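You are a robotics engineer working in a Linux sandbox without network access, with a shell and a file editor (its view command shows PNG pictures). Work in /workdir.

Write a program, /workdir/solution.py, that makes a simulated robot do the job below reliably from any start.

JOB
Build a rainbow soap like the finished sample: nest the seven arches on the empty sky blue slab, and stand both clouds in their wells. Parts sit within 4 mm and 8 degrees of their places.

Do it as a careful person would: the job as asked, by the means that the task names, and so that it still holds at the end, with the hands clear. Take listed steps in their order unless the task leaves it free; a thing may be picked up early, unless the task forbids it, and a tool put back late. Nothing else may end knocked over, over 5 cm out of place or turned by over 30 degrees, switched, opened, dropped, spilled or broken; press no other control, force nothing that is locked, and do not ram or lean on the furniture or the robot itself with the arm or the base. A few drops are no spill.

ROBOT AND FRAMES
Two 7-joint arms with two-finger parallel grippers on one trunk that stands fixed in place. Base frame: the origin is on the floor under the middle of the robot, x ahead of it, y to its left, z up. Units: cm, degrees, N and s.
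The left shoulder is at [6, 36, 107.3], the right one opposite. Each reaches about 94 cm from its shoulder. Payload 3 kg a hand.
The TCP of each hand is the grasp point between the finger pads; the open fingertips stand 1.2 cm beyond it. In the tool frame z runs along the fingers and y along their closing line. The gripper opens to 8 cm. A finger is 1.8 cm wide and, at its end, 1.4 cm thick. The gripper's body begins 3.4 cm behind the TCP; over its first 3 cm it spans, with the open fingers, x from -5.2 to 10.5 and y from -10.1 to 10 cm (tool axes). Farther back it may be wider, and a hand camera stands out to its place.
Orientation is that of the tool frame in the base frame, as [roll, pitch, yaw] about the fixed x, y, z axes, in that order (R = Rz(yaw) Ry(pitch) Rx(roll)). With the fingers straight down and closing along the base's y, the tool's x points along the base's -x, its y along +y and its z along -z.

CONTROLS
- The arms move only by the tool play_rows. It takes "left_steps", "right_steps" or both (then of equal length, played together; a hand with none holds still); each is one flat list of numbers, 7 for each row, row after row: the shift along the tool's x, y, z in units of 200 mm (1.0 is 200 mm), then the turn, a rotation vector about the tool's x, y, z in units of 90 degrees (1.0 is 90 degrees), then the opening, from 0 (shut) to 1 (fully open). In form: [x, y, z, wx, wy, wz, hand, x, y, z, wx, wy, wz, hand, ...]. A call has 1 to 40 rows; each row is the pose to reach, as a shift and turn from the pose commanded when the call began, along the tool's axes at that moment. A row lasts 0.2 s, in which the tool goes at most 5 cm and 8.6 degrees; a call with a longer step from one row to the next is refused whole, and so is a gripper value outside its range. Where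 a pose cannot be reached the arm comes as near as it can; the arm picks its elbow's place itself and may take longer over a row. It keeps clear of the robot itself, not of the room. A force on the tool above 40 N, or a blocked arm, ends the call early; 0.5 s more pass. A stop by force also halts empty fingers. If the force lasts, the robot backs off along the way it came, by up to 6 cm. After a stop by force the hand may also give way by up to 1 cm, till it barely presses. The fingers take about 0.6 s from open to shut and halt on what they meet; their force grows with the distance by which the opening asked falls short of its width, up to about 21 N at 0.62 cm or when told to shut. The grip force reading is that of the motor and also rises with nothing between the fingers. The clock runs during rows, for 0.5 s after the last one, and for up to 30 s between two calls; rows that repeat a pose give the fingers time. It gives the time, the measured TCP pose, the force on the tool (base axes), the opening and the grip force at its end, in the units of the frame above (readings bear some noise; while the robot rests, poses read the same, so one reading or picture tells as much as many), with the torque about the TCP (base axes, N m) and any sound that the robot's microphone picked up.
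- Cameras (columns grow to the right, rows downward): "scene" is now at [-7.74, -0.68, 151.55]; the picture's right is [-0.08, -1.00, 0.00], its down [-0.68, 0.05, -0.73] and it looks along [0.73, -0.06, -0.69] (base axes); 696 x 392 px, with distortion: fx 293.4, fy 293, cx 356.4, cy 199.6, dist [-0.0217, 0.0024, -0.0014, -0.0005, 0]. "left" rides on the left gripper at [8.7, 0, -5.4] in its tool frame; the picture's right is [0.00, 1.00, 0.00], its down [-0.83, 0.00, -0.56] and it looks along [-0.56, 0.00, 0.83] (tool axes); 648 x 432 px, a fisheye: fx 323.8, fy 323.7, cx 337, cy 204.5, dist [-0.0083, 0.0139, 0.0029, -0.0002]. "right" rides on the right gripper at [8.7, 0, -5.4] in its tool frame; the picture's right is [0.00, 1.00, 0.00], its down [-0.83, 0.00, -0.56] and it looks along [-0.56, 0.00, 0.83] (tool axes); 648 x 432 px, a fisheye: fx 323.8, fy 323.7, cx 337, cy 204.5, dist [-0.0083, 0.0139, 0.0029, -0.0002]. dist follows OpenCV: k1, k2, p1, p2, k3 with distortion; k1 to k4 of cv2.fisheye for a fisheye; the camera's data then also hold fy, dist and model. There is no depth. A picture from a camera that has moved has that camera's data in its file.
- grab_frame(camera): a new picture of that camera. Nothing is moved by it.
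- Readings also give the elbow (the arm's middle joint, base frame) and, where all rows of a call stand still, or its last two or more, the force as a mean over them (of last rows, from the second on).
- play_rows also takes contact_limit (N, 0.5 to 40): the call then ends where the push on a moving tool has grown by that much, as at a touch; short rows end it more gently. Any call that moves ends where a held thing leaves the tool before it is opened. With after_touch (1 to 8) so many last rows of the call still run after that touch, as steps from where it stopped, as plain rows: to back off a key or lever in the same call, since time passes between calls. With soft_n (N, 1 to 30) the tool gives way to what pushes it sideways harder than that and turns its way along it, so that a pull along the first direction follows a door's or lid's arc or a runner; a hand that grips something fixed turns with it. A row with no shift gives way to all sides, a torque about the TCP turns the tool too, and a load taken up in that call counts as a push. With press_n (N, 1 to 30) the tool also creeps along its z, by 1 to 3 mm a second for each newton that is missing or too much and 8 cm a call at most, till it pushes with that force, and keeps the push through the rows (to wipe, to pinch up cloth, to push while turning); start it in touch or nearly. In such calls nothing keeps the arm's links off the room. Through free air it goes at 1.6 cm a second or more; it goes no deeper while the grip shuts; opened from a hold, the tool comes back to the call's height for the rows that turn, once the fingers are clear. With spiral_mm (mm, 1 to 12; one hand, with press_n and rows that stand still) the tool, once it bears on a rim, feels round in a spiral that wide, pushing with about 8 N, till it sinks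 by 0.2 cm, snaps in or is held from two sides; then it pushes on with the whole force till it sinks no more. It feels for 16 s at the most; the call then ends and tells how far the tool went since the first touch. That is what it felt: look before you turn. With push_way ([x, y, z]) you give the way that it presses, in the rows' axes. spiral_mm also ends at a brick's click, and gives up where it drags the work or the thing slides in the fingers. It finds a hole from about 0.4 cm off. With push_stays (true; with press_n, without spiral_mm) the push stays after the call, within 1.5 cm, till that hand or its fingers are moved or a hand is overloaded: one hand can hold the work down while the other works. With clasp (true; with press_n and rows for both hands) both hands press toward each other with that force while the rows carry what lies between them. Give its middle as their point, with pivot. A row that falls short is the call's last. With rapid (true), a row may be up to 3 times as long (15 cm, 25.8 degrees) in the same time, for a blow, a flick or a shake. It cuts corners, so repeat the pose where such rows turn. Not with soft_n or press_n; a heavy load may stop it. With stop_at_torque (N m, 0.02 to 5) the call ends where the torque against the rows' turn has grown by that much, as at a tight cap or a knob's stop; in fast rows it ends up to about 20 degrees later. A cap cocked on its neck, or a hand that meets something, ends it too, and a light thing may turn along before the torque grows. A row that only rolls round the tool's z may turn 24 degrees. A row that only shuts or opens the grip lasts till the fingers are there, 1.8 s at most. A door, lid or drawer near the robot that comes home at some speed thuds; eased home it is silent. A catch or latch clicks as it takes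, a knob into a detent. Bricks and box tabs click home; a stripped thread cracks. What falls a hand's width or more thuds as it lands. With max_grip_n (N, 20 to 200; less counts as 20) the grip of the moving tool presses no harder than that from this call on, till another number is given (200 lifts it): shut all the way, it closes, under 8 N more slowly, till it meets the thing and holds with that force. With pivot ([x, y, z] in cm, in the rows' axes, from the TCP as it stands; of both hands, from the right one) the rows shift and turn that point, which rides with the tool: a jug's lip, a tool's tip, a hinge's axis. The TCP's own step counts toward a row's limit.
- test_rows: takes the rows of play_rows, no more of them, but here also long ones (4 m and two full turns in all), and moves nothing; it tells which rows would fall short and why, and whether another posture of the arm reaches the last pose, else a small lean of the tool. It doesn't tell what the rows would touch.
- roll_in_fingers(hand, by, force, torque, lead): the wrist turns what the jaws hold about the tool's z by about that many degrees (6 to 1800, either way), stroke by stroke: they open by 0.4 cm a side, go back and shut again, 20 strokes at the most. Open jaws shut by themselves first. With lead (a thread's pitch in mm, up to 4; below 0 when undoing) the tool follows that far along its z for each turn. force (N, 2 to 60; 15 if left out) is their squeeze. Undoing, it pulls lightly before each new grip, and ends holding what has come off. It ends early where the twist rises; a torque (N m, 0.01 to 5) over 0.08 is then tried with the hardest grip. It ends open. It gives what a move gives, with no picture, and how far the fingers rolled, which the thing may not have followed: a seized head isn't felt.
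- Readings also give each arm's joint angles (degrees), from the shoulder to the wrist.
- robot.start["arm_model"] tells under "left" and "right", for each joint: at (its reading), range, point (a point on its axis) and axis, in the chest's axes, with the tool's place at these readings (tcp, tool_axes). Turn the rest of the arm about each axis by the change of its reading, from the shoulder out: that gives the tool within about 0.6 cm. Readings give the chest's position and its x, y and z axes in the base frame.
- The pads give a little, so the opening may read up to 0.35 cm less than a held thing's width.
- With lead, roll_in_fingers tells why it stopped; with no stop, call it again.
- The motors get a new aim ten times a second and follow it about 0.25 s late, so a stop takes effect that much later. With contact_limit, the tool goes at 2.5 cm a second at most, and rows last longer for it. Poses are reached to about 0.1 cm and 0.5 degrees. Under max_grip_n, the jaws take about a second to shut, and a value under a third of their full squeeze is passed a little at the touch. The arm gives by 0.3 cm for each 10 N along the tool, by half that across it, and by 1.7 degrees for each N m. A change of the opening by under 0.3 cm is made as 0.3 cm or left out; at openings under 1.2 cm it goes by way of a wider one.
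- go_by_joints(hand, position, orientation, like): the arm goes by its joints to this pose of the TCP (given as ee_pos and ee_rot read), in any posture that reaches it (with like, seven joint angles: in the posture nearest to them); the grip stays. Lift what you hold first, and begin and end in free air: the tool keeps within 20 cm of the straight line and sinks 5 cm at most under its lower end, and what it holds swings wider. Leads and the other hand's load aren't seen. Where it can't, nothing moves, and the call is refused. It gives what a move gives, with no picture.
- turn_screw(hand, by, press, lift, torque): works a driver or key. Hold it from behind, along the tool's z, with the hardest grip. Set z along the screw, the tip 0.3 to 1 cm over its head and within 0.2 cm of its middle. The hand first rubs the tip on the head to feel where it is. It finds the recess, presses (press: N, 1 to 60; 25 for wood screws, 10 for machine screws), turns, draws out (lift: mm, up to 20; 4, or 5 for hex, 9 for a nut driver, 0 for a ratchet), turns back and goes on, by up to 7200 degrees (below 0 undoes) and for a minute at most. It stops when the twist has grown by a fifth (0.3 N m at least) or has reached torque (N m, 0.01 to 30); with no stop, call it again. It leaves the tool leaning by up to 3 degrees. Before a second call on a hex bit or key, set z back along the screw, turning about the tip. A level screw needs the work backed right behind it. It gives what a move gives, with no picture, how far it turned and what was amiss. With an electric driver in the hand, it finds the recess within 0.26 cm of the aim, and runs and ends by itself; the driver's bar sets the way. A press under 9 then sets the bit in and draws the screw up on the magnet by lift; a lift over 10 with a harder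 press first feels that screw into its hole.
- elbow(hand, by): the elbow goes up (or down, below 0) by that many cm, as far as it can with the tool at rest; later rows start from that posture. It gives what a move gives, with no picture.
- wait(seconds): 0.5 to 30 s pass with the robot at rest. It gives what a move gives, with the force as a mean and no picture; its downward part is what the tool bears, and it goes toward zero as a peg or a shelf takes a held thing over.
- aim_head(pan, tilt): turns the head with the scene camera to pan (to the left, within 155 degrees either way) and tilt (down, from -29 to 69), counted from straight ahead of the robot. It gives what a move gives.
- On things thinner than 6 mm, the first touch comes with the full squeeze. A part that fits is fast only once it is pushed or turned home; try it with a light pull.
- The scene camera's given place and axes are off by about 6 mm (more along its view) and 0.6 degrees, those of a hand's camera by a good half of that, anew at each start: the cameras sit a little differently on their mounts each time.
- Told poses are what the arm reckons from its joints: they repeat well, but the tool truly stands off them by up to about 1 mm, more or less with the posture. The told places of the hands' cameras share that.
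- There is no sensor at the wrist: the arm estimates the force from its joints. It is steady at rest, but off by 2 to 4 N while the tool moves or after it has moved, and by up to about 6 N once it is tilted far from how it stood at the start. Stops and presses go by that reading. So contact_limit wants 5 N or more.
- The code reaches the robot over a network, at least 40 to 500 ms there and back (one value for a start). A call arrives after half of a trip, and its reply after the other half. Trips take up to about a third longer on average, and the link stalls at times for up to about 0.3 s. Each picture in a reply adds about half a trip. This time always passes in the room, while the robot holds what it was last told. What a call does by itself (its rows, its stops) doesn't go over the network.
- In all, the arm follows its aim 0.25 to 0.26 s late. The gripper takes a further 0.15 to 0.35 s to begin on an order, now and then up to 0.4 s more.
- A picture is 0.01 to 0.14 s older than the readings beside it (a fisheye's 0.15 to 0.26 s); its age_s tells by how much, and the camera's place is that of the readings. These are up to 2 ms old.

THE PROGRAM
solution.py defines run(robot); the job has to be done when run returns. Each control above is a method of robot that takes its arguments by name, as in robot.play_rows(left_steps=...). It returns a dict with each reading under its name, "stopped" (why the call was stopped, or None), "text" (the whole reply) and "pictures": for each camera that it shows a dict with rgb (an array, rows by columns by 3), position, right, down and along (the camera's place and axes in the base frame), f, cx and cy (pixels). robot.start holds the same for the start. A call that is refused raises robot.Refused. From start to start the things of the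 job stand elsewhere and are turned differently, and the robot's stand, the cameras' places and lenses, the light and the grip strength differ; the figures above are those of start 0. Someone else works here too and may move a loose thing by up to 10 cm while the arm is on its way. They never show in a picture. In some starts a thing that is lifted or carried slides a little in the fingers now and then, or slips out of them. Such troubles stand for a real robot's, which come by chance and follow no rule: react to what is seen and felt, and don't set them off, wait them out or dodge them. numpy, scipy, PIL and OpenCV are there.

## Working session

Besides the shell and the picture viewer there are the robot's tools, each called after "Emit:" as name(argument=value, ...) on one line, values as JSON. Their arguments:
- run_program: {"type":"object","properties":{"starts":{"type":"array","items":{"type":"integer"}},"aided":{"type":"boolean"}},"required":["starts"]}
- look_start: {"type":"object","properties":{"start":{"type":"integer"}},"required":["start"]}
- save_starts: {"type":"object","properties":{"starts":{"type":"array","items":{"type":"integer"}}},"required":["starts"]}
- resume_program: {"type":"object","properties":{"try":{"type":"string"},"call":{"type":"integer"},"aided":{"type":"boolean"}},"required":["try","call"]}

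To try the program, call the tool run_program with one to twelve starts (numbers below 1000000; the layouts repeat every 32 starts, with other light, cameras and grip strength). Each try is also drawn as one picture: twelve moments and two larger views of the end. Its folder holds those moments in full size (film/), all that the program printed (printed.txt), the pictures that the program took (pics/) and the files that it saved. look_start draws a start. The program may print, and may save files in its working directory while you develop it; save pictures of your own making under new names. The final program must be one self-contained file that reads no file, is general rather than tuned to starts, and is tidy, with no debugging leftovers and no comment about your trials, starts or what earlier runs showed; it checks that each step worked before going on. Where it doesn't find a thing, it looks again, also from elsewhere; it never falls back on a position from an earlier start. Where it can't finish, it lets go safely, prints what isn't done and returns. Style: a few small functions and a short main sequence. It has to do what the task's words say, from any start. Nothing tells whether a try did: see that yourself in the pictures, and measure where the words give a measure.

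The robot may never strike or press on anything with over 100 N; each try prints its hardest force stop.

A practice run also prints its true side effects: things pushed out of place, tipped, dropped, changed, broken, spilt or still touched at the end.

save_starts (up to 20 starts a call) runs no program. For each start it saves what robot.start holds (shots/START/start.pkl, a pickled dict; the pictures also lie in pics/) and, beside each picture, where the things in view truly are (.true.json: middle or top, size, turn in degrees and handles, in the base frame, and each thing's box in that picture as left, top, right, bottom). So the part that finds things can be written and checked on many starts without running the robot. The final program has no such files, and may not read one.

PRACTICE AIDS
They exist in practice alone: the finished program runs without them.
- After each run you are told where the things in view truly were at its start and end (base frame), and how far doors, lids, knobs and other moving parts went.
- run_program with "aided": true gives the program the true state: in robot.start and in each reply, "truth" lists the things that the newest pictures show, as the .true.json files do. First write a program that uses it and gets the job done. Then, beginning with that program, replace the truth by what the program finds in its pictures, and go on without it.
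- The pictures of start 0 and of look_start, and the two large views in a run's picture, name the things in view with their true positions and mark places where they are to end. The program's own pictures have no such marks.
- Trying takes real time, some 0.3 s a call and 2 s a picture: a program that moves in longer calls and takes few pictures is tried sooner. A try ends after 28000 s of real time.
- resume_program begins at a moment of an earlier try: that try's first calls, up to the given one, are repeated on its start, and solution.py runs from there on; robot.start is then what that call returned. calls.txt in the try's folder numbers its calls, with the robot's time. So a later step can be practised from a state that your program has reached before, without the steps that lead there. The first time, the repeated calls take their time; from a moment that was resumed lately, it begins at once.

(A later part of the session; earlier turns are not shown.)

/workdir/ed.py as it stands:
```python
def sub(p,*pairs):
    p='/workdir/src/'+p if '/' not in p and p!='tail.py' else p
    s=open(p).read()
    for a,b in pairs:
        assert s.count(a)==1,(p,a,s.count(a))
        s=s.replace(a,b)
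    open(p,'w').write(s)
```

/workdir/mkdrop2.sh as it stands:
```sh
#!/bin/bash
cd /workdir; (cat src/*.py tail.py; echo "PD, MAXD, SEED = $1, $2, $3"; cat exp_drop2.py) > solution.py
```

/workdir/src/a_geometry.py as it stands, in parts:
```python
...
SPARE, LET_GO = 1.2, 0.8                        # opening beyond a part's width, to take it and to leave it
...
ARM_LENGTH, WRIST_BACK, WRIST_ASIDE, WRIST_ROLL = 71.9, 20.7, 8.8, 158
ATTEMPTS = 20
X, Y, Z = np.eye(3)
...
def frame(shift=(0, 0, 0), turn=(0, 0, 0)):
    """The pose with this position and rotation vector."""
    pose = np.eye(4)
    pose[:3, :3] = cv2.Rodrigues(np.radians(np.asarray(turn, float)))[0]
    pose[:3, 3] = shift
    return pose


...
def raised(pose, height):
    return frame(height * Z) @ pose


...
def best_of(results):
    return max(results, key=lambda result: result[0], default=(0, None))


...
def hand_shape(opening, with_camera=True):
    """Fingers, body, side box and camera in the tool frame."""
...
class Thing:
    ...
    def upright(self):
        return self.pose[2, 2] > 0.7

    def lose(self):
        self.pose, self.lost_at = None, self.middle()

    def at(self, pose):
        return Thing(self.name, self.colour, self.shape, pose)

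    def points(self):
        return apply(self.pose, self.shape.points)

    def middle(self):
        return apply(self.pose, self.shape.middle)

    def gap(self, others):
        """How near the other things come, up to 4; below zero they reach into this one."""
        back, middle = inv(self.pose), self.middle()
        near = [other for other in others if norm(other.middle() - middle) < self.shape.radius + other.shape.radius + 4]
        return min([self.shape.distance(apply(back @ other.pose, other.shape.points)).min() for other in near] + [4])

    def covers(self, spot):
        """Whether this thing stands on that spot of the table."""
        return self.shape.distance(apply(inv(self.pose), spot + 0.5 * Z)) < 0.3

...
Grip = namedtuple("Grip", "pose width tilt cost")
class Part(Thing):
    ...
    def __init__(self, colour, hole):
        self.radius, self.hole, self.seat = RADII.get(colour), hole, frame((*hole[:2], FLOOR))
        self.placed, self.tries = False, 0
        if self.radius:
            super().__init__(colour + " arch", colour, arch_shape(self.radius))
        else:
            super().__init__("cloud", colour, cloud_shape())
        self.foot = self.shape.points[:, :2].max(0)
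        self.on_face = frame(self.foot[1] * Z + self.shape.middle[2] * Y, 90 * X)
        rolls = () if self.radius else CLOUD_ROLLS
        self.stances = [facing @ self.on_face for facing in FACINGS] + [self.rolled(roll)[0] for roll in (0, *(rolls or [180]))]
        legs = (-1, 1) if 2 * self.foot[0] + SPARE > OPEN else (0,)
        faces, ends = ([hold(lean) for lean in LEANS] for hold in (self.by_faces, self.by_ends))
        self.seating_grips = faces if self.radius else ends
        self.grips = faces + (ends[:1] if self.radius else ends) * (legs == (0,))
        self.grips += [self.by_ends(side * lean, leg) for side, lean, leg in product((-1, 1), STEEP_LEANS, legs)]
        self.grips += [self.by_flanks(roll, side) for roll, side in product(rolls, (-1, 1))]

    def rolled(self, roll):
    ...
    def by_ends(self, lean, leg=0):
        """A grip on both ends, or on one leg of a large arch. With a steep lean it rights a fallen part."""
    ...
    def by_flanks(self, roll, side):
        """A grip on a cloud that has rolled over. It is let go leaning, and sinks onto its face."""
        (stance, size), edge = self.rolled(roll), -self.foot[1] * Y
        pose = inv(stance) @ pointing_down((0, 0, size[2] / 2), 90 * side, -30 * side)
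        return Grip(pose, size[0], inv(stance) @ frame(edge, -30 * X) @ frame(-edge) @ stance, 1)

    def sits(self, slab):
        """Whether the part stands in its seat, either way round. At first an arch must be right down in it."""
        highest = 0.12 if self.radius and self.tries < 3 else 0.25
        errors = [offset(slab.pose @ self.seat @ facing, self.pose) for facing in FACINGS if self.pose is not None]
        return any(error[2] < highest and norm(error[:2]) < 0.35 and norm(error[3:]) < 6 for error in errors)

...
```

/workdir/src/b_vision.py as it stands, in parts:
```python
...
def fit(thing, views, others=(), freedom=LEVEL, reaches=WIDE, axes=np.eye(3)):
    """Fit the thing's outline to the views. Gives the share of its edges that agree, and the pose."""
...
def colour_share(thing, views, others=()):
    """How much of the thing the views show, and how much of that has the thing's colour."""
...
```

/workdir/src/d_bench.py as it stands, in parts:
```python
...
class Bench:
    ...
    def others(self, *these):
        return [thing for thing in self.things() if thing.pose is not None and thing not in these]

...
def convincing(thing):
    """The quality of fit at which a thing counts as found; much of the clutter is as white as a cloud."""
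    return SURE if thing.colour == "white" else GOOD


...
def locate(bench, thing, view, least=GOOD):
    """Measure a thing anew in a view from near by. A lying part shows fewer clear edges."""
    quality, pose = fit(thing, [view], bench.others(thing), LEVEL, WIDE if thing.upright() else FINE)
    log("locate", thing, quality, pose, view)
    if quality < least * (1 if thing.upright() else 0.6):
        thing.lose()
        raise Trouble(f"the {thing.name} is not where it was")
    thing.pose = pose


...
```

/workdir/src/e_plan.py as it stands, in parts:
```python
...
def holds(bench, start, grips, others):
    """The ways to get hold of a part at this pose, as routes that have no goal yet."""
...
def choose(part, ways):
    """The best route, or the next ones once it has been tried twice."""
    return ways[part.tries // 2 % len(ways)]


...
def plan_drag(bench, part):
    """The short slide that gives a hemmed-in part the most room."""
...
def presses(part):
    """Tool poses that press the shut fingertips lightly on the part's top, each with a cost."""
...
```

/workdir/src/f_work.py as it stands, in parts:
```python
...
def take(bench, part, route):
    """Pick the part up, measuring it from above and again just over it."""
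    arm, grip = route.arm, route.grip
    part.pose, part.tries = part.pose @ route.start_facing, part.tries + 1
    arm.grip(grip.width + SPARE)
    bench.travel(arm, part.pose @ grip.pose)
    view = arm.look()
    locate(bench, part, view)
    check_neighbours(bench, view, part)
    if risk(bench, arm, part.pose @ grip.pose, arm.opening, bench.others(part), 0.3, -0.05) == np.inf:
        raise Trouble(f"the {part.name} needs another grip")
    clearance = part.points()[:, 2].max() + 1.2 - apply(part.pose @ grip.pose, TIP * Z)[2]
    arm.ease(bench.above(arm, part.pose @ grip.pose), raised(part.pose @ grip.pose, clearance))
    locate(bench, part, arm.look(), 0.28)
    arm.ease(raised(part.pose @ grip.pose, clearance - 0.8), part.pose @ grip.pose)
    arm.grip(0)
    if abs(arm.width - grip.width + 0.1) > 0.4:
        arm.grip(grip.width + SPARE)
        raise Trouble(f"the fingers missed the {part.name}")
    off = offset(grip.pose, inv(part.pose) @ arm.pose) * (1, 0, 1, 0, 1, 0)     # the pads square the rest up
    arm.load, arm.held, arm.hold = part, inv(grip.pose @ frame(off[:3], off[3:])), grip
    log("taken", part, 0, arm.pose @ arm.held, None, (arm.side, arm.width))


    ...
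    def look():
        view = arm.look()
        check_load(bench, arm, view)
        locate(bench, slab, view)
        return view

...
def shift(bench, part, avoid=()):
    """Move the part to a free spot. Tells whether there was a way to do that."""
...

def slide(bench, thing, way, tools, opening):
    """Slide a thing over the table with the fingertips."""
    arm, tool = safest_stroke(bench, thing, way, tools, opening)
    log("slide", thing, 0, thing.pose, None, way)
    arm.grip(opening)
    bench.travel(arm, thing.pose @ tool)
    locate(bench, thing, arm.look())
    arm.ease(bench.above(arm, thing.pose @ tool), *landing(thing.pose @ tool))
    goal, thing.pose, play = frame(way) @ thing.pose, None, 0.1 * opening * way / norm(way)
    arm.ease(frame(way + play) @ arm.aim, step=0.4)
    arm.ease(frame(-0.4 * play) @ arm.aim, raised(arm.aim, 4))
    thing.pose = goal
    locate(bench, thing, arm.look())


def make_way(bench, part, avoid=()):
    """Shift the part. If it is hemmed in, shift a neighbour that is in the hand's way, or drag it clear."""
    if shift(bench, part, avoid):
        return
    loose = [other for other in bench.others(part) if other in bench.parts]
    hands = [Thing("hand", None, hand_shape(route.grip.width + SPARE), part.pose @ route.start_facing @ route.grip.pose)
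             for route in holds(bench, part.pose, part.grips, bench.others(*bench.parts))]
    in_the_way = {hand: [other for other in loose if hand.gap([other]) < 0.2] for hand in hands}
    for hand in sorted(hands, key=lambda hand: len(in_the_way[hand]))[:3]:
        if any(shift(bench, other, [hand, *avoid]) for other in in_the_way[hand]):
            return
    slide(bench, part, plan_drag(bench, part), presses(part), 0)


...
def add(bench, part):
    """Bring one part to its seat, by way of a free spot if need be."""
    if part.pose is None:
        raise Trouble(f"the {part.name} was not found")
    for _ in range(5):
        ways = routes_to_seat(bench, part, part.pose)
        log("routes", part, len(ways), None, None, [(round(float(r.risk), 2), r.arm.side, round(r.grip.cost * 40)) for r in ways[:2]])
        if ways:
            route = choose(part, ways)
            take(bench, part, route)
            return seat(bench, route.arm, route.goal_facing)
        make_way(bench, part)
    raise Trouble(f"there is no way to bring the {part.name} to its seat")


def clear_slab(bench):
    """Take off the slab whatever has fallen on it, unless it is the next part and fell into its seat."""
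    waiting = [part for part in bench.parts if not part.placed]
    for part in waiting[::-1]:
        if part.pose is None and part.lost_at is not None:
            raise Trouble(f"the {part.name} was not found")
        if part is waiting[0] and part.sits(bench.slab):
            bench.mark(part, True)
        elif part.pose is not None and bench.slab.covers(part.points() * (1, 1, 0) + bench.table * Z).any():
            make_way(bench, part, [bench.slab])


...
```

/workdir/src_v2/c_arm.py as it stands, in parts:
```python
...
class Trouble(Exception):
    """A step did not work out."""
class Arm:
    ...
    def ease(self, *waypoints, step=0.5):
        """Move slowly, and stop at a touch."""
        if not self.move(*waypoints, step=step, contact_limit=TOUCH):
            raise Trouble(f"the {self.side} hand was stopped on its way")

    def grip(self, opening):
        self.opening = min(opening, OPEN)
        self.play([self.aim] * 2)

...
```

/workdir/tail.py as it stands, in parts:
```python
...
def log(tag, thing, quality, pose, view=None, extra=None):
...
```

```bash
cd /workdir; F='review\|verify\|routes\|share'; echo 83; awk '$1>=90 && $1<=295' runs/039_start83/log.txt | grep -v "$F" | cut -c1-170;  awk '$1>=600 && $1<=700' runs/039_start83/log.txt | grep -v "$F" | cut -c1-170; echo 66; awk '$1>=92 && $1<=200' runs/039_start66/log.txt | grep -v "$F" | cut -c1-170; echo 76; awk '$1>=568 && $1<=1080' runs/039_start76/log.txt | grep -v "$F" | cut -c1-170; awk '$1>=1358 && $1<=1540' runs/039_start76/log.txt | grep -v "$F" | cut -c1-170; echo 74; awk '$1>=573 && $1<=700' runs/039_start74/log.txt | grep -v "$F" | cut -c1-170
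```

```text
83
  100 ## Trouble: DROP purple arch at [2.12 2.30 6.30].
  142 seek purple arch q0.72 [79.80 -9.68 77.72] 90.6 err [-0.10 0.02 0.02] -0.4 tilt 90 (0.6,) v17
  142 shift purple arch q0.00 [67.00 2.70 77.72] 0.0 err [-13.60 11.70 0.02] 89.0 tilt 90 (3.72, 'right', 130)
  159 locate purple arch q0.81 [79.84 -9.67 77.72] 91.0 err [-0.06 0.04 0.02] -0.0 tilt 90 v19
  162 locate purple arch q0.81 [79.83 -9.66 77.72] 90.3 err [-0.07 0.04 0.02] -0.7 tilt 90 v20
  165 ##    STOP stopped in row 4 (right hand): the force on the tool changed by as much as  [0.50 1.80 4.00]
  165 ## Trouble: the right hand was stopped on its way.
  176 shift purple arch q0.00 [67.00 2.70 77.72] 0.0 err [-13.60 11.70 0.02] 89.0 tilt 90 (3.73, 'right', 130)
  192 locate purple arch q0.84 [79.82 -9.68 77.72] 90.8 err [-0.08 0.03 0.02] -0.2 tilt 90 v23
  195 locate purple arch q0.84 [79.81 -9.65 77.72] 90.8 err [-0.09 0.06 0.02] -0.2 tilt 90 v24
  198 ##    STOP stopped in row 5 (right hand): the force on the tool changed by as much as  [2.30 1.40 2.60]
  198 ## Trouble: the right hand was stopped on its way.
  209 shift purple arch q0.00 [67.00 2.70 77.72] 0.0 err [-13.60 11.70 0.02] 89.0 tilt 90 (3.73, 'right', 130)
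  223 locate purple arch q0.82 [79.83 -9.64 77.72] 90.4 err [-0.07 0.07 0.02] -0.6 tilt 90 v27
  227 locate purple arch q0.82 [79.83 -9.67 77.72] 90.7 err [-0.07 0.04 0.02] -0.3 tilt 90 v28
  229 ##    STOP stopped in row 5 (right hand): the force on the tool changed by as much as  [1.20 1.00 3.20]
  229 ## Trouble: the right hand was stopped on its way.
  240 shift purple arch q0.00 [67.00 2.70 77.72] 0.0 err [-13.60 11.70 0.02] 89.0 tilt 90 (3.73, 'right', 130)
  255 locate purple arch q0.83 [79.82 -9.66 77.72] 91.5 err [-0.08 0.06 0.02] 0.5 tilt 90 v31
  258 locate purple arch q0.78 [79.86 -9.65 77.72] 90.3 err [-0.04 0.05 0.02] -0.7 tilt 90 v32
  261 ##    STOP stopped in row 5 (right hand): the force on the tool changed by as much as  [1.50 -0.10 2.30]
  261 ## Trouble: the right hand was stopped on its way.
  272 shift purple arch q0.00 [67.00 2.70 77.72] 0.0 err [-13.60 11.70 0.02] 89.0 tilt 90 (3.74, 'right', 130)
  287 locate purple arch q0.83 [79.84 -9.65 77.72] 91.1 err [-0.06 0.06 0.02] 0.1 tilt 90 v35
  290 locate purple arch q0.82 [79.85 -9.64 77.72] 91.2 err [-0.05 0.08 0.02] 0.2 tilt 90 v36
  292 ##    STOP stopped in row 5 (right hand): the force on the tool changed by as much as  [3.30 2.90 2.30]
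  292 ## Trouble: the right hand was stopped on its way.
  602 locate purple arch q0.81 [79.81 -9.64 77.72] 90.3 err [-0.09 0.07 0.02] -0.7 tilt 90 v75
  606 locate purple arch q0.82 [79.83 -9.64 77.72] 89.9 err [-0.07 0.06 0.02] -1.1 tilt 90 v76
  608 ##    STOP stopped in row 4 (right hand): the force on the tool changed by as much as  [0.90 1.10 3.40]
  608 ## Trouble: the right hand was stopped on its way.
  620 shift purple arch q0.00 [67.00 2.70 77.72] 0.0 err [-13.60 11.70 0.02] 89.0 tilt 90 (3.73, 'right', 130)
  634 locate purple arch q0.81 [79.85 -9.63 77.72] 91.5 err [-0.05 0.09 0.02] 0.5 tilt 90 v79
  637 locate purple arch q0.82 [79.85 -9.65 77.72] 90.1 err [-0.05 0.05 0.02] -0.9 tilt 90 v80
  642 taken purple arch q0.00 [79.85 -9.70 77.72] 90.4 err [-0.05 0.01 0.02] -0.6 tilt 90 ('right', 2.74)
  646 load purple arch q1.00 [66.86 2.67 85.41] 0.2 err [-0.04 0.17 -0.09] -0.8 tilt 91 [-0.10 -0.00 0.08 0.00 -0.02 -0.20] v81
  657 shift purple arch q0.00 [59.00 26.00 76.02] 90.0 err [-7.90 24.20 -8.78] 89.0 tilt 91 (4.21, 'right', 102)
  665 locate purple arch q0.97 [66.96 2.74 77.72] 1.6 err [-0.12 0.14 0.02] 1.6 tilt 90 v82
  669 locate purple arch q0.95 [67.00 2.67 77.72] -1.9 err [-0.13 0.07 0.02] -1.9 tilt 90 v83
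  673 taken purple arch q0.00 [66.98 2.67 77.72] -1.8 err [-0.14 0.07 0.02] -1.8 tilt 90 ('right', 2.66)
  680 load purple arch q0.99 [58.99 26.02 83.89] 90.2 err [-0.06 0.02 0.07] 0.2 tilt 8 [-0.13 0.00 0.06 0.00 -0.00 -0.07] v84
  695 ##    TEXT right hand out of reach, approached as far as the arm can: row 7 (row 7: the arm would meet the other arm; short by 0.1 cm and 4.0 degrees)
66
   92 ## Trouble: DROP purple arch at [3.14 1.53 6.30].
  130 seek purple arch q0.85 [82.44 -12.95 77.71] 101.9 err [0.04 -0.05 0.01] -0.1 tilt 11 (0.82,) v17
  130 shift purple arch q0.00 [69.00 -8.00 75.97] 90.0 err [-13.40 4.90 -1.73] -12.0 tilt 11 (1.05, 'right', 8)
  150 locate purple arch q0.79 [82.34 -12.94 77.71] -83.2 err [-0.06 -0.04 0.01] -5.2 tilt 11 v19
  153 locate purple arch q0.74 [82.33 -12.95 77.71] -85.4 err [-0.07 -0.05 0.01] -7.4 tilt 11 v20
  155 ##    STOP stopped in row 5 (right hand): the force on the tool changed by as much as  [2.20 -0.30 2.80]
  155 ## Trouble: the right hand was stopped on its way.
  163 shift purple arch q0.00 [69.00 -8.00 75.97] 90.0 err [-13.40 4.90 -1.73] -12.0 tilt 11 (0.82, 'right', 0)
  173 locate purple arch q0.76 [82.34 -12.92 77.71] -85.4 err [-0.06 -0.02 0.01] -7.4 tilt 11 v23
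  176 locate purple arch q0.64 [82.33 -12.94 77.71] -87.0 err [-0.07 -0.04 0.01] -9.0 tilt 11 v24
  181 taken purple arch q0.00 [82.30 -12.95 77.71] -86.8 err [-0.10 -0.05 0.01] -8.8 tilt 11 ('right', 3.39)
  188 load purple arch q0.48 [68.85 -7.75 83.58] 89.4 err [-0.05 0.05 -0.02] -0.6 tilt 7 [-0.21 0.00 0.04 0.35 -0.00 -0.45] v25
76
  568 ## Trouble: DROP cloud at [-0.06 2.42 6.30].
  632 seek cloud q0.92 [70.33 0.65 78.58] -75.5 err [0.02 0.02 -0.05] -0.5 tilt 149 (0.8,) v85
  632 slide cloud q0.00 [70.33 0.65 78.58] -75.5 err [0.02 0.02 -0.05] -0.5 tilt 149 [-3.86 1.04 0.00]
  660 locate cloud q0.98 [70.30 0.66 78.58] -75.7 err [-0.00 0.03 -0.05] -0.7 tilt 149 v87
  664 force [0.50 1.70 6.40]
  670 locate cloud q0.00 [65.80 0.91 78.58] -85.4 err [-2.72 0.40 0.75] -11.4 tilt 90 v88
  670 ## Trouble: the cloud is not where it was.
  732 seek cloud q0.97 [67.69 0.64 76.71] 106.0 err [-0.03 0.00 0.01] -0.0 tilt 90 (0.85,) v96
  732 slide cloud q0.00 [67.69 0.64 76.71] 106.0 err [-0.03 0.00 0.01] -0.0 tilt 90 [-3.46 2.00 0.00]
  749 locate cloud q0.99 [67.76 0.62 76.71] 106.6 err [0.03 -0.01 0.01] 0.6 tilt 90 v98
  761 locate cloud q0.03 [64.07 2.55 76.71] 102.2 err [-2.44 1.23 0.01] -3.8 tilt 90 v99
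  761 ## Trouble: the cloud is not where it was.
  823 seek cloud q0.99 [66.51 1.27 76.71] 106.5 err [-0.02 0.04 0.01] 0.5 tilt 90 (0.84,) v107
  851 slide cloud q0.00 [66.51 1.27 76.71] 106.5 err [-0.02 0.04 0.01] 0.5 tilt 90 [-3.46 2.00 0.00]
  865 locate cloud q0.99 [66.51 1.30 76.71] 106.4 err [-0.02 0.07 0.01] 0.4 tilt 90 v112
  874 force [1.50 -0.90 6.10]
  877 locate cloud q0.00 [62.64 2.29 76.71] 99.0 err [-3.05 0.30 0.01] -7.0 tilt 90 v113
  877 ## Trouble: the cloud is not where it was.
  939 seek cloud q0.97 [65.79 1.79 76.71] 106.2 err [0.07 -0.04 0.01] 0.2 tilt 90 (0.83,) v121
  964 slide cloud q0.00 [65.79 1.79 76.71] 106.2 err [0.07 -0.04 0.01] 0.2 tilt 90 [-3.86 1.04 0.00]
  979 locate cloud q0.98 [65.78 1.81 76.71] 106.3 err [0.06 -0.01 0.01] 0.3 tilt 90 v126
  987 force [1.80 0.40 6.10]
  990 locate cloud q0.00 [61.94 1.99 76.71] 103.4 err [-2.88 -0.10 0.01] -2.6 tilt 90 v127
  990 ## Trouble: the cloud is not where it was.
 1052 seek cloud q0.97 [64.85 2.12 76.71] 106.2 err [0.03 0.09 0.01] 0.2 tilt 90 (0.84,) v135
 1079 shift cloud q0.00 [64.32 -6.00 76.71] -90.0 err [-3.10 -8.40 0.01] -16.0 tilt 90 (3.35, 'right', 90)
 1358 ## Trouble: DROP cloud at [-1.37 0.51 6.30].
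 1417 seek cloud q0.89 [70.82 -10.26 77.80] 97.3 err [0.02 0.04 0.02] -0.7 tilt 0 (0.83,) v177
 1417 slide cloud q0.00 [70.82 -10.26 77.80] 97.3 err [0.02 0.04 0.02] -0.7 tilt 0 [-4.00 0.00 0.00]
 1445 locate cloud q0.00 [70.82 -10.26 77.80] 97.3 err [0.02 0.04 0.02] -0.7 tilt 0 v179
 1445 ## Trouble: the cloud is not where it was.
 1510 seek cloud q0.89 [70.78 -10.28 77.82] 97.6 err [-0.02 0.02 0.04] -0.4 tilt 0 (0.87,) v187
 1510 slide cloud q0.00 [70.78 -10.28 77.82] 97.6 err [-0.02 0.02 0.04] -0.4 tilt 0 [-4.00 0.00 0.00]
 1535 locate cloud q0.00 [70.78 -10.28 77.82] 97.6 err [-0.02 0.02 0.04] -0.4 tilt 0 v189
 1535 ## Trouble: the cloud is not where it was.
74
  573 ## Trouble: DROP cloud at [0.54 0.88 6.30].
  641 seek cloud q0.95 [72.02 -7.18 77.68] 79.2 err [0.02 0.02 -0.10] 0.2 tilt 0 (0.63,) v86
  641 shift cloud q0.00 [65.00 -2.00 76.00] 90.0 err [-7.00 5.20 -1.77] 11.0 tilt 0 (0.93, 'right', 15)
  655 locate cloud q0.97 [72.08 -7.22 77.68] -101.0 err [0.08 -0.02 -0.10] -0.0 tilt 0 v88
  658 ##    STOP stopped in row 7 (right hand): the force on the tool changed by as much as  [0.50 0.20 0.70]
  658 ## Trouble: the right hand was stopped on its way.
  664 shift cloud q0.00 [65.00 -2.00 76.00] 90.0 err [-7.00 5.20 -1.77] 11.0 tilt 0 (1.02, 'left', 15)
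  678 locate cloud q1.00 [71.95 -7.11 77.68] 78.1 err [-0.05 0.09 -0.10] -0.9 tilt 0 v91
  680 locate cloud q1.00 [71.97 -7.06 77.68] 78.7 err [-0.03 0.14 -0.10] -0.3 tilt 0 v92
  685 taken cloud q0.00 [71.95 -7.13 77.68] 78.5 err [-0.05 0.07 -0.10] -0.5 tilt 0 ('left', 3.93)
  687 load cloud q1.00 [65.00 -1.99 83.76] 90.2 err [-0.02 0.02 -0.01] 0.2 tilt 0 [0.06 0.00 -0.08 -0.81 0.10 0.19] v93
```

```bash
cd /workdir; python3 - <<'EOF'
from ed import sub
sub('a_geometry.py',
("ATTEMPTS = 20","ATTEMPTS = 30"),
("self.placed, self.tries = False, 0","self.placed, self.tries, self.misses = False, 0, 0"),
("""        self.grips += [self.by_flanks(roll, side) for roll, side in product(rolls, (-1, 1))]
""","""        for side in () if self.radius else (-1, 1):
            self.grips += [self.by_flanks(roll, side) for roll in rolls] + [self.by_height(side)]
            self.grips += [ends[0]._replace(pose=frame(0.6 * side * Y) @ ends[0].pose, cost=1)]     # beside a wall
"""),
("""    def sits(self, slab):
""","""    def by_height(self, side):
        \"\"\"A grip from foot to top, on a cloud that lies on its face.\"\"\"
        pose = frame(self.shape.middle, 90 * Y) @ frame(-0.85 * Z) @ self.by_ends(90 * side).pose
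        return Grip(pose, 2 * self.shape.middle[2], frame(), 2)

    def sits(self, slab):
"""))
sub('d_bench.py',
('''    """Measure a thing anew in a view from near by. A lying part shows fewer clear edges."""
''','''    """Measure a thing anew in a view from near by, unless it is hidden. A lying part shows fewer clear edges."""
'''),
("""    if quality < least * (1 if thing.upright() else 0.6):
        thing.lose()
        raise Trouble(f"the {thing.name} is not where it was")
    thing.pose = pose
""","""    if quality > least * (1 if thing.upright() else 0.6):
        thing.pose = pose
    elif colour_share(thing, [view], bench.others(thing))[0] > 0.15:
        thing.lose()
        raise Trouble(f"the {thing.name} is not where it was")
"""))
sub('f_work.py',
("""    part.pose, part.tries = part.pose @ route.start_facing, part.tries + 1
""","""    part.pose, part.tries, part.misses = part.pose @ route.start_facing, part.tries + 1, part.misses + 1
"""),
("""    arm.load, arm.held, arm.hold = part, inv(grip.pose @ frame(off[:3], off[3:])), grip
""","""    arm.load, arm.held, arm.hold, part.misses = part, inv(grip.pose @ frame(off[:3], off[3:])), grip, 0
"""),
("""    goal, thing.pose, play = frame(way) @ thing.pose, None, 0.1 * opening * way / norm(way)
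    arm.ease(frame(way + play) @ arm.aim, step=0.4)
    arm.ease(frame(-0.4 * play) @ arm.aim, raised(arm.aim, 4))
    thing.pose = goal
    locate(bench, thing, arm.look())
""","""    start, play = thing.pose, 0.1 * opening * way / norm(way)
    thing.lose()
    arm.ease(frame(way + play) @ arm.aim, step=0.4)
    arm.ease(frame(-0.4 * play) @ arm.aim, raised(arm.aim, 4))
    view, stops = arm.look(), [thing.at(frame(share * way) @ start) for share in (1, 0.75, 0.5, 0.25, 0)]
    quality, pose = best_of(fit(stop, [view], bench.others()) for stop in stops)
    log("slid", thing, quality, pose, view)
    if quality < convincing(thing):
        raise Trouble(f"the {thing.name} is not where it was slid to")
    thing.pose = pose
"""),
('''    if shift(bench, part, avoid):
        return
    loose = [other for other in bench.others(part) if other in bench.parts]
    hands = [Thing("hand", None, hand_shape(route.grip.width + SPARE), part.pose @ route.start_facing @ route.grip.pose)
             for route in holds(bench, part.pose, part.grips, bench.others(*bench.parts))]
    in_the_way = {hand: [other for other in loose if hand.gap([other]) < 0.2] for hand in hands}
    for hand in sorted(hands, key=lambda hand: len(in_the_way[hand]))[:3]:
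        if any(shift(bench, other, [hand, *avoid]) for other in in_the_way[hand]):
            return
    slide(bench, part, plan_drag(bench, part), presses(part), 0)
''','''    if part.misses >= MISSES or not (shift(bench, part, avoid) or shift_neighbour(bench, part, avoid)):
        part.misses = 0
        slide(bench, part, plan_drag(bench, part), presses(part), 0)
'''),
('''    """Shift the part. If it is hemmed in, shift a neighbour that is in the hand's way, or drag it clear."""
''','''    """Shift the part. If it is hemmed in, shift a neighbour, or else drag it clear."""
'''),
('''def slide(bench, thing, way, tools, opening):
''','''def shift_neighbour(bench, part, avoid):
    """Shift another part that keeps the hand from this one. Tells whether there was a way to do that."""
    loose = [other for other in bench.others(part) if other in bench.parts]
    hands = [Thing("hand", None, hand_shape(route.grip.width + SPARE), part.pose @ route.start_facing @ route.grip.pose)
             for route in holds(bench, part.pose, part.grips, bench.others(*bench.parts))]
    in_the_way = {hand: [other for other in loose if hand.gap([other]) < 0.2] for hand in hands}
    hands.sort(key=lambda hand: len(in_the_way[hand]))
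    return any(shift(bench, other, [hand, *avoid]) for hand in hands[:3] for other in in_the_way[hand])


def slide(bench, thing, way, tools, opening):
'''),
("""        if ways:
            route = choose(part, ways)
""","""        if ways and part.misses < MISSES:
            route = choose(part, ways)
"""),
("    for _ in range(5):\n        ways","    for _ in range(8):\n        ways"))
sub('a_geometry.py',("ATTEMPTS = 30","ATTEMPTS, MISSES = 30, 4                        # fresh beginnings; failed grips in a row before a part is dragged"))
EOF
grep -n "lost_at" src/*.py
```

```text
src/a_geometry.py:240:        self.lost_at = None
src/a_geometry.py:246:        self.pose, self.lost_at = None, self.middle()
src/d_bench.py:125:    if thing in bench.parts and thing.lost_at is not None:
src/d_bench.py:157:    spots, lost_at = seeds(part, views, bench.others(), bench.table), [] if part.lost_at is None else [part.lost_at]
src/d_bench.py:158:    distances = [sum(norm(spot - place) for place in lost_at) for spot in spots]
src/d_bench.py:160:    for index in np.argsort(distances)[:6 if lost_at else None]:
src/d_bench.py:164:    return found[:1] + [(0, place) for place in lost_at] + found[1:3]
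src/d_bench.py:231:            if thing.lost_at is None and norm((thing.middle() - view.tool[:3, 3])[:2]) < 20]
src/f_work.py:95:            part.lost_at = apply(slab.pose @ part.seat, part.shape.middle)
src/f_work.py:199:        if part.pose is None and part.lost_at is not None:
```

```bash
cd /workdir; python3 - <<'EOF'
from ed import sub
sub('f_work.py',
("""    waiting = [part for part in bench.parts if not part.placed]
    for part in waiting[::-1]:
""","""    def on_slab(part):
        return part.pose is not None and bench.slab.covers(part.points() * (1, 1, 0) + bench.table * Z).any()

    waiting = [part for part in bench.parts if not part.placed]
    for part in waiting[::-1]:
"""),
("""        elif part.pose is not None and bench.slab.covers(part.points() * (1, 1, 0) + bench.table * Z).any():
            make_way(bench, part, [bench.slab])
""","""        elif on_slab(part):
            make_way(bench, part, [bench.slab])
            if on_slab(part):
                raise Trouble(f"the {part.name} still lies on the slab")
"""))
EOF
./mkdrop2.sh 0.35 4 1
```

```text
(no output)
```

Emit:
run_program(starts=[76,83,70,72,73,79], aided=true)

```text
start 76: the program ran to its end; ended at 1337 s after 556 calls; force stops 0; side effects: none; picture: runs/040_start76/film.png
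truly, at the start (base frame, cm): sky blue soap slab middle [73.2, -7.4, 77.1], turned -83.0 degrees; purple soap arch middle [74.4, -20.4, 76.7], turned -102.0 degrees; blue soap arch middle [62.9, 1.1, 77.0], turned -152.0 degrees; teal soap arch middle [70.1, -29.0, 77.4], turned -103.0 degrees; green soap arch middle [56.3, -2.8, 77.7], turned 94.0 degrees; yellow soap arch middle [58.3, -26.6, 78.0], turned -97.0 degrees; orange soap arch middle [58.4, -15.3, 78.4], turned -50.0 degrees; red soap arch middle [60.0, 11.2, 78.7], turned -51.0 degrees; soap cloud middle [64.9, -6.5, 77.3], turned -89.0 degrees; soap cloud middle [67.1, -19.6, 77.3], turned -13.0 degrees; finished rainbow soap middle [74.2, 9.5, 79.4], turned -90.0 degrees; sample sign middle [68.0, 11.5, 77.1], turned -90.0 degrees; soap base cube middle [83.9, -21.0, 77.8], turned 5.0 degrees; soap base cube middle [85.0, -16.1, 77.8], turned -28.0 degrees; pouring jug middle [92.5, 27.0, 83.2], turned -155.0 degrees; soap base cube middle [87.9, -20.3, 77.8], turned 33.0 degrees
truly, at the end (base frame, cm): sky blue soap slab middle [71.9, -8.2, 77.1], turned -83.0 degrees; blue soap arch middle [73.1, -8.1, 78.4], turned -83.0 degrees; teal soap arch middle [73.1, -8.1, 78.8], turned -83.0 degrees; green soap arch middle [73.1, -8.0, 79.1], turned 97.0 degrees; yellow soap arch middle [73.0, -8.0, 79.4], turned -83.0 degrees; orange soap arch middle [73.1, -8.0, 79.8], turned -83.0 degrees; red soap arch middle [73.1, -8.0, 80.1], turned -83.0 degrees; soap cloud middle [69.4, -4.7, 78.7], turned 97.0 degrees; soap cloud middle [70.2, -12.0, 78.7], turned -83.0 degrees
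257 Trouble: DROP red arch at [-0.39 2.31 6.30].
371 Trouble: the red arch is not where it was.
487 Trouble: the red arch is not where it was.
614 Trouble: DROP cloud at [-0.06 2.42 6.30].
842 Trouble: DROP cloud at [-0.89 -2.28 6.30].
1023 Trouble: DROP cloud at [-1.37 0.51 6.30].
1122 Trouble: the cloud is not where it was slid to.
1337 cpu 384 elbow 115.5 [-11, -31, 5, 146, 3, 65, -8, 2, -31, -7, 145, -4, 65, -3]

start 83: the program ran to its end; ended at 1326 s after 535 calls; force stops 0; side effects: none; picture: runs/040_start83/film.png
truly, at the start (base frame, cm): sky blue soap slab middle [74.9, -7.7, 77.1], turned -86.0 degrees; purple soap arch middle [73.8, -26.4, 76.7], turned 150.0 degrees; blue soap arch middle [65.7, -22.0, 77.0], turned -131.0 degrees; teal soap arch middle [66.3, -13.7, 77.4], turned -105.0 degrees; green soap arch middle [60.1, -0.7, 77.7], turned -90.0 degrees; yellow soap arch middle [57.0, -23.8, 78.0], turned 100.0 degrees; orange soap arch middle [58.7, -11.8, 78.4], turned -89.0 degrees; red soap arch middle [60.6, 11.6, 78.7], turned -122.0 degrees; soap cloud middle [67.9, -5.0, 77.3], turned -85.0 degrees; soap cloud middle [74.0, -19.1, 77.3], turned -22.0 degrees; sample sign middle [68.0, 11.5, 77.1], turned -90.0 degrees; finished rainbow soap middle [74.2, 9.5, 79.4], turned -90.0 degrees; soap base cube middle [83.9, -21.0, 77.8], turned 5.0 degrees; pouring jug middle [92.5, 27.0, 83.2], turned -155.0 degrees; soap base cube middle [85.0, -16.1, 77.8], turned -28.0 degrees; soap base cube middle [87.9, -20.3, 77.8], turned 33.0 degrees
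truly, at the end (base frame, cm): sky blue soap slab middle [73.8, -8.0, 77.1], turned -85.0 degrees; blue soap arch middle [74.9, -7.9, 78.4], turned -85.0 degrees; teal soap arch middle [74.9, -7.9, 78.8], turned -85.0 degrees; green soap arch middle [74.9, -7.9, 79.1], turned -84.0 degrees; yellow soap arch middle [75.0, -7.8, 79.4], turned 96.0 degrees; orange soap arch middle [74.9, -7.8, 79.8], turned -84.0 degrees; red soap arch middle [75.0, -7.8, 80.1], turned -85.0 degrees; soap cloud middle [71.3, -4.5, 78.7], turned -85.0 degrees; soap cloud middle [72.0, -11.8, 78.7], turned -84.0 degrees
104 Trouble: DROP purple arch at [2.12 2.30 6.30].
240    STOP stopped in row 4 (right hand): the held thing left the tool; the commanded  [3.50 1.00 -0.10]
240 Trouble: the blue arch slipped out of the fingers.
357    STOP stopped in row 9 (right hand): the held thing left the tool; the commanded  [0.50 1.60 -0.60]
357 Trouble: the teal arch slipped out of the fingers.
509 Trouble: DROP green arch at [0.09 -0.26 2.14].
581 Trouble: the green arch does not sit in its seat.
685    STOP stopped in row 6 (right hand): the held thing left the tool; the commanded  [2.40 1.20 0.60]
685 Trouble: the yellow arch slipped out of the fingers.
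762    STOP stopped in row 4 (right hand): the held thing left the tool; the commanded  [1.10 1.40 0.30]
762 Trouble: the yellow arch slipped out of the fingers.
850 Trouble: DROP yellow arch at [-0.06 -0.09 2.19].
943 Trouble: DROP orange arch at [-0.13 -0.09 1.70].
1133    STOP stopped in row 5 (right hand): the held thing left the tool; the commanded  [3.20 1.00 0.60]
1133 Trouble: the cloud slipped out of the fingers.
1325 cpu 278 elbow 113.9 [-7, -30, 1, 146, 0, 65, -6, -2, -30, -4, 145, -2, 65, -4]

start 70: the program ran to its end; ended at 1782 s after 796 calls; force stops 0; side effects: rb red on the floor; picture: runs/040_start70/film.png
truly, at the start (base frame, cm): sky blue soap slab middle [78.5, -4.0, 77.1], turned 91.0 degrees; purple soap arch middle [68.5, -0.5, 76.7], turned -161.0 degrees; blue soap arch middle [72.5, 6.8, 77.0], turned -78.0 degrees; teal soap arch middle [74.5, -17.8, 77.4], turned 165.0 degrees; green soap arch middle [63.8, 6.7, 77.7], turned 10.0 degrees; yellow soap arch middle [64.3, -16.8, 78.0], turned -119.0 degrees; orange soap arch middle [63.0, -5.3, 78.4], turned -93.0 degrees; red soap arch middle [66.1, 22.8, 78.7], turned -84.0 degrees; soap cloud middle [69.9, -6.4, 77.3], turned -80.0 degrees; soap cloud middle [80.7, -19.3, 77.3], turned 64.0 degrees; sample sign middle [72.1, 17.5, 77.1], turned -93.0 degrees; soap base cube middle [88.9, -16.0, 77.8], turned 5.0 degrees; finished rainbow soap middle [79.5, 17.9, 79.4], turned -88.0 degrees; soap base cube middle [90.0, -11.1, 77.8], turned -28.0 degrees; soap base cube middle [92.9, -15.3, 77.8], turned 33.0 degrees
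truly, at the end (base frame, cm): sky blue soap slab middle [65.9, -9.0, 77.1], turned 91.0 degrees; purple soap arch middle [64.7, -9.0, 78.1], turned -89.0 degrees; blue soap arch middle [64.7, -9.0, 78.4], turned -89.0 degrees; teal soap arch middle [64.7, -9.0, 78.8], turned -89.0 degrees; green soap arch middle [64.7, -9.0, 79.1], turned 91.0 degrees; yellow soap arch middle [64.7, -9.0, 79.4], turned 91.0 degrees; orange soap arch middle [64.7, -9.0, 79.8], turned -89.0 degrees; red soap arch middle [41.8, -7.6, 1.7], turned 140.0 degrees; soap cloud middle [63.0, -22.1, 77.4], turned -90.0 degrees; soap cloud middle [80.7, -19.3, 77.3], turned 64.0 degrees
187 Trouble: the orange arch is not where it was.
570 Trouble: DROP red arch at [-2.52 2.29 6.30].
603 Trouble: the red arch was not found.
645 Trouble: the red arch was not found.
688 Trouble: the red arch was not found.
729 Trouble: the red arch was not found.
772 Trouble: the red arch was not found.
815 Trouble: the red arch was not found.
856 Trouble: the red arch was not found.
899 Trouble: the red arch was not found.
943 Trouble: the red arch was not found.
985 Trouble: the red arch was not found.
1029 Trouble: the red arch was not found.
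1071 Trouble: the red arch was not found.
1114 Trouble: the red arch was not found.
1158 Trouble: the red arch was not found.
1200 Trouble: the red arch was not found.
1244 Trouble: the red arch was not found.
1288 Trouble: the red arch was not found.
1331 Trouble: the red arch was not found.
1375 Trouble: the red arch was not found.
1419 Trouble: the red arch was not found.
1461 Trouble: the red arch was not found.
1504 Trouble: the red arch was not found.
1550 Trouble: the red arch was not found.
1594 Trouble: the red arch was not found.
1639 Trouble: the red arch was not found.
1681 Trouble: the red arch was not found.
1725 Trouble: the red arch was not found.
1769 Trouble: the red arch was not found.
1782 Not done: the red arch is not in its place.
1782 Not done: the cloud is not in its place.
1782 Not done: the cloud is not in its place.
1782 cpu 376 elbow 112.58 [-13, -30, 6, 145, 4, 65, -9, -8, -30, 2, 145, 1, 65, -8]

start 72: the program ran to its end; ended at 1045 s after 468 calls; force stops 0; side effects: none; picture: runs/040_start72/film.png
truly, at the start (base frame, cm): sky blue soap slab middle [78.6, -10.2, 77.1], turned -180.0 degrees; purple soap arch middle [68.7, -22.4, 76.7], turned 47.0 degrees; blue soap arch middle [66.1, -4.3, 77.0], turned -105.0 degrees; teal soap arch middle [69.6, -30.6, 77.4], turned -133.0 degrees; green soap arch middle [61.1, 3.0, 77.7], turned 170.0 degrees; yellow soap arch middle [58.5, -30.5, 78.0], turned -83.0 degrees; orange soap arch middle [58.1, -16.9, 78.4], turned -101.0 degrees; red soap arch middle [63.6, 19.6, 78.7], turned -20.0 degrees; soap cloud middle [75.3, -20.5, 77.3], turned -121.0 degrees; soap cloud middle [67.6, -16.2, 77.3], turned 41.0 degrees; finished rainbow soap middle [75.1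, 6.6, 79.4], turned -92.0 degrees; sample sign middle [68.0, 6.5, 77.1], turned -90.0 degrees; pouring jug middle [92.5, 22.0, 83.2], turned -155.0 degrees; spoon middle [90.5, 8.0, 76.9], turned 12.0 degrees; soap base cube middle [83.9, -26.0, 77.8], turned 5.0 degrees; soap base cube middle [85.0, -21.1, 77.8], turned -28.0 degrees
truly, at the end (base frame, cm): sky blue soap slab middle [73.4, -11.8, 77.1], turned 179.0 degrees; blue soap arch middle [73.4, -12.9, 78.4], turned -1.0 degrees; teal soap arch middle [73.5, -13.0, 78.8], turned 179.0 degrees; green soap arch middle [73.4, -12.9, 79.1], turned -1.0 degrees; yellow soap arch middle [73.4, -13.0, 79.4], turned 179.0 degrees; orange soap arch middle [73.4, -13.0, 79.8], turned 179.0 degrees; red soap arch middle [73.4, -13.0, 80.1], turned 179.0 degrees; soap cloud middle [77.1, -9.7, 78.7], turned -2.0 degrees; soap cloud middle [69.7, -9.6, 78.7], turned 179.0 degrees
264 Trouble: DROP green arch at [-0.33 2.48 6.30].
386 Trouble: DROP green arch at [-0.34 -3.16 6.30].
555 Trouble: DROP orange arch at [-0.29 0.33 2.22].
713    STOP stopped in row 3 (right hand): the held thing left the tool; the commanded  [1.30 1.10 -0.70]
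713 Trouble: the red arch slipped out of the fingers.
798    STOP stopped in row 15 (right hand): the held thing left the tool; the commanded [1.30 0.50 0.20]
798 Trouble: the red arch slipped out of the fingers.
1045 cpu 200 elbow 112.91 [19, -33, -22, 145, -13, 66, 5, 4, -31, -9, 145, -5, 66, -1]

start 73: the program ran to its end; ended at 1525 s after 569 calls; force stops 0; side effects: none; picture: runs/040_start73/film.png
truly, at the start (base frame, cm): sky blue soap slab middle [74.1, -9.6, 77.1], turned -146.0 degrees; purple soap arch middle [65.3, -16.4, 76.7], turned 28.0 degrees; blue soap arch middle [77.3, 3.1, 77.0], turned -30.0 degrees; teal soap arch middle [59.9, -22.5, 77.4], turned -70.0 degrees; green soap arch middle [77.5, 14.6, 77.7], turned -37.0 degrees; yellow soap arch middle [49.7, -11.3, 78.0], turned -126.0 degrees; orange soap arch middle [59.4, -3.3, 78.4], turned -117.0 degrees; red soap arch middle [94.4, 22.1, 78.7], turned -22.0 degrees; soap cloud middle [68.6, 2.7, 77.3], turned -156.0 degrees; soap cloud middle [64.3, -6.7, 77.3], turned -144.0 degrees; soap base cube middle [72.8, -24.6, 77.8], turned -40.0 degrees; soap base cube middle [76.1, -27.0, 77.8], turned -12.0 degrees; soap base cube middle [77.0, -22.0, 77.8], turned -73.0 degrees; soap cube tub middle [78.9, -26.5, 78.2], turned -42.0 degrees; soap base cube middle [80.5, -27.0, 77.8], turned -33.0 degrees; soap base cube middle [80.8, -32.2, 77.8], turned -59.0 degrees
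truly, at the end (base frame, cm): sky blue soap slab middle [71.1, -9.8, 77.1], turned -145.0 degrees; purple soap arch middle [71.8, -10.8, 78.1], turned 36.0 degrees; blue soap arch middle [71.8, -10.8, 78.4], turned 35.0 degrees; teal soap arch middle [71.8, -10.8, 78.8], turned -145.0 degrees; green soap arch middle [71.9, -10.8, 79.1], turned 35.0 degrees; yellow soap arch middle [71.9, -10.8, 79.4], turned -145.0 degrees; orange soap arch middle [71.8, -10.8, 79.8], turned -144.0 degrees; red soap arch middle [71.8, -10.8, 80.1], turned 36.0 degrees; soap cloud middle [66.9, -10.2, 78.7], turned 35.0 degrees; soap cloud middle [72.8, -6.0, 78.7], turned -145.0 degrees
344 Trouble: DROP orange arch at [0.20 0.50 1.90].
466 Trouble: the orange arch is not where it was.
558    STOP stopped in row 4 (right hand): the held thing left the tool; the commanded  [-0.80 -0.80 -0.90]
558 Trouble: the orange arch slipped out of the fingers.
683 Trouble: the red arch is not where it was.
800    STOP stopped in row 7 (left hand): the held thing left the tool; the commanded p [-1.20 -0.30 1.60]
800 Trouble: the red arch slipped out of the fingers.
1015 Trouble: DROP cloud at [-3.37 -1.13 6.30].
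1181 Trouble: DROP cloud at [1.71 0.76 6.30].
1338    STOP stopped in row 8 (right hand): the held thing left the tool; the commanded  [-1.50 -1.70 -0.20]
1338 Trouble: the cloud slipped out of the fingers.
1524 cpu 410 elbow 109.13 [20, -33, -23, 145, -13, 67, 5, -9, -30, 3, 145, 2, 65, -7]

start 79: the program ran to its end; ended at 827 s after 346 calls; force stops 0; side effects: none; picture: runs/040_start79/film.png
truly, at the start (base frame, cm): sky blue soap slab middle [70.2, 0.7, 77.1], turned -93.0 degrees; purple soap arch middle [71.1, -9.9, 76.7], turned 143.0 degrees; blue soap arch middle [55.9, 14.3, 77.0], turned -6.0 degrees; teal soap arch middle [70.6, -17.9, 77.4], turned 101.0 degrees; green soap arch middle [53.3, 7.0, 77.7], turned -107.0 degrees; yellow soap arch middle [60.5, -16.5, 78.0], turned -68.0 degrees; orange soap arch middle [54.0, -4.4, 78.4], turned -93.0 degrees; red soap arch middle [62.8, 30.3, 78.7], turned -3.0 degrees; soap cloud middle [59.3, 5.1, 77.3], turned 97.0 degrees; soap cloud middle [62.2, -0.7, 77.3], turned 74.0 degrees; finished rainbow soap middle [69.9, 18.1, 79.4], turned -94.0 degrees; sample sign middle [62.7, 13.7, 77.1], turned -86.0 degrees; soap base cube middle [78.9, -11.0, 77.8], turned 5.0 degrees; soap base cube middle [80.0, -6.1, 77.8], turned -28.0 degrees; pouring jug middle [87.5, 37.0, 83.2], turned -155.0 degrees; soap base cube middle [82.9, -10.3, 77.8], turned 33.0 degrees
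truly, at the end (base frame, cm): sky blue soap slab middle [69.1, 0.6, 77.1], turned -92.0 degrees; purple soap arch middle [70.3, 0.5, 78.1], turned -92.0 degrees; blue soap arch middle [70.3, 0.6, 78.4], turned -92.0 degrees; teal soap arch middle [70.3, 0.6, 78.8], turned 88.0 degrees; green soap arch middle [70.3, 0.6, 79.1], turned -92.0 degrees; yellow soap arch middle [70.3, 0.6, 79.4], turned -92.0 degrees; orange soap arch middle [70.3, 0.6, 79.8], turned -92.0 degrees; red soap arch middle [70.3, 0.6, 80.1], turned -92.0 degrees; soap cloud middle [67.2, 4.4, 78.7], turned 87.0 degrees; soap cloud middle [66.8, -2.9, 78.7], turned 88.0 degrees
108 Trouble: DROP purple arch at [-0.30 -0.09 2.00].
204 Trouble: DROP blue arch at [-0.27 -0.02 1.93].
306 Trouble: DROP teal arch at [2.93 -1.79 6.30].
429 Trouble: DROP teal arch at [0.22 0.44 1.67].
827 cpu 133 elbow 113.41 [35, -38, -36, 144, -23, 70, 14, 4, -31, -9, 146, -5, 65, -2]
```

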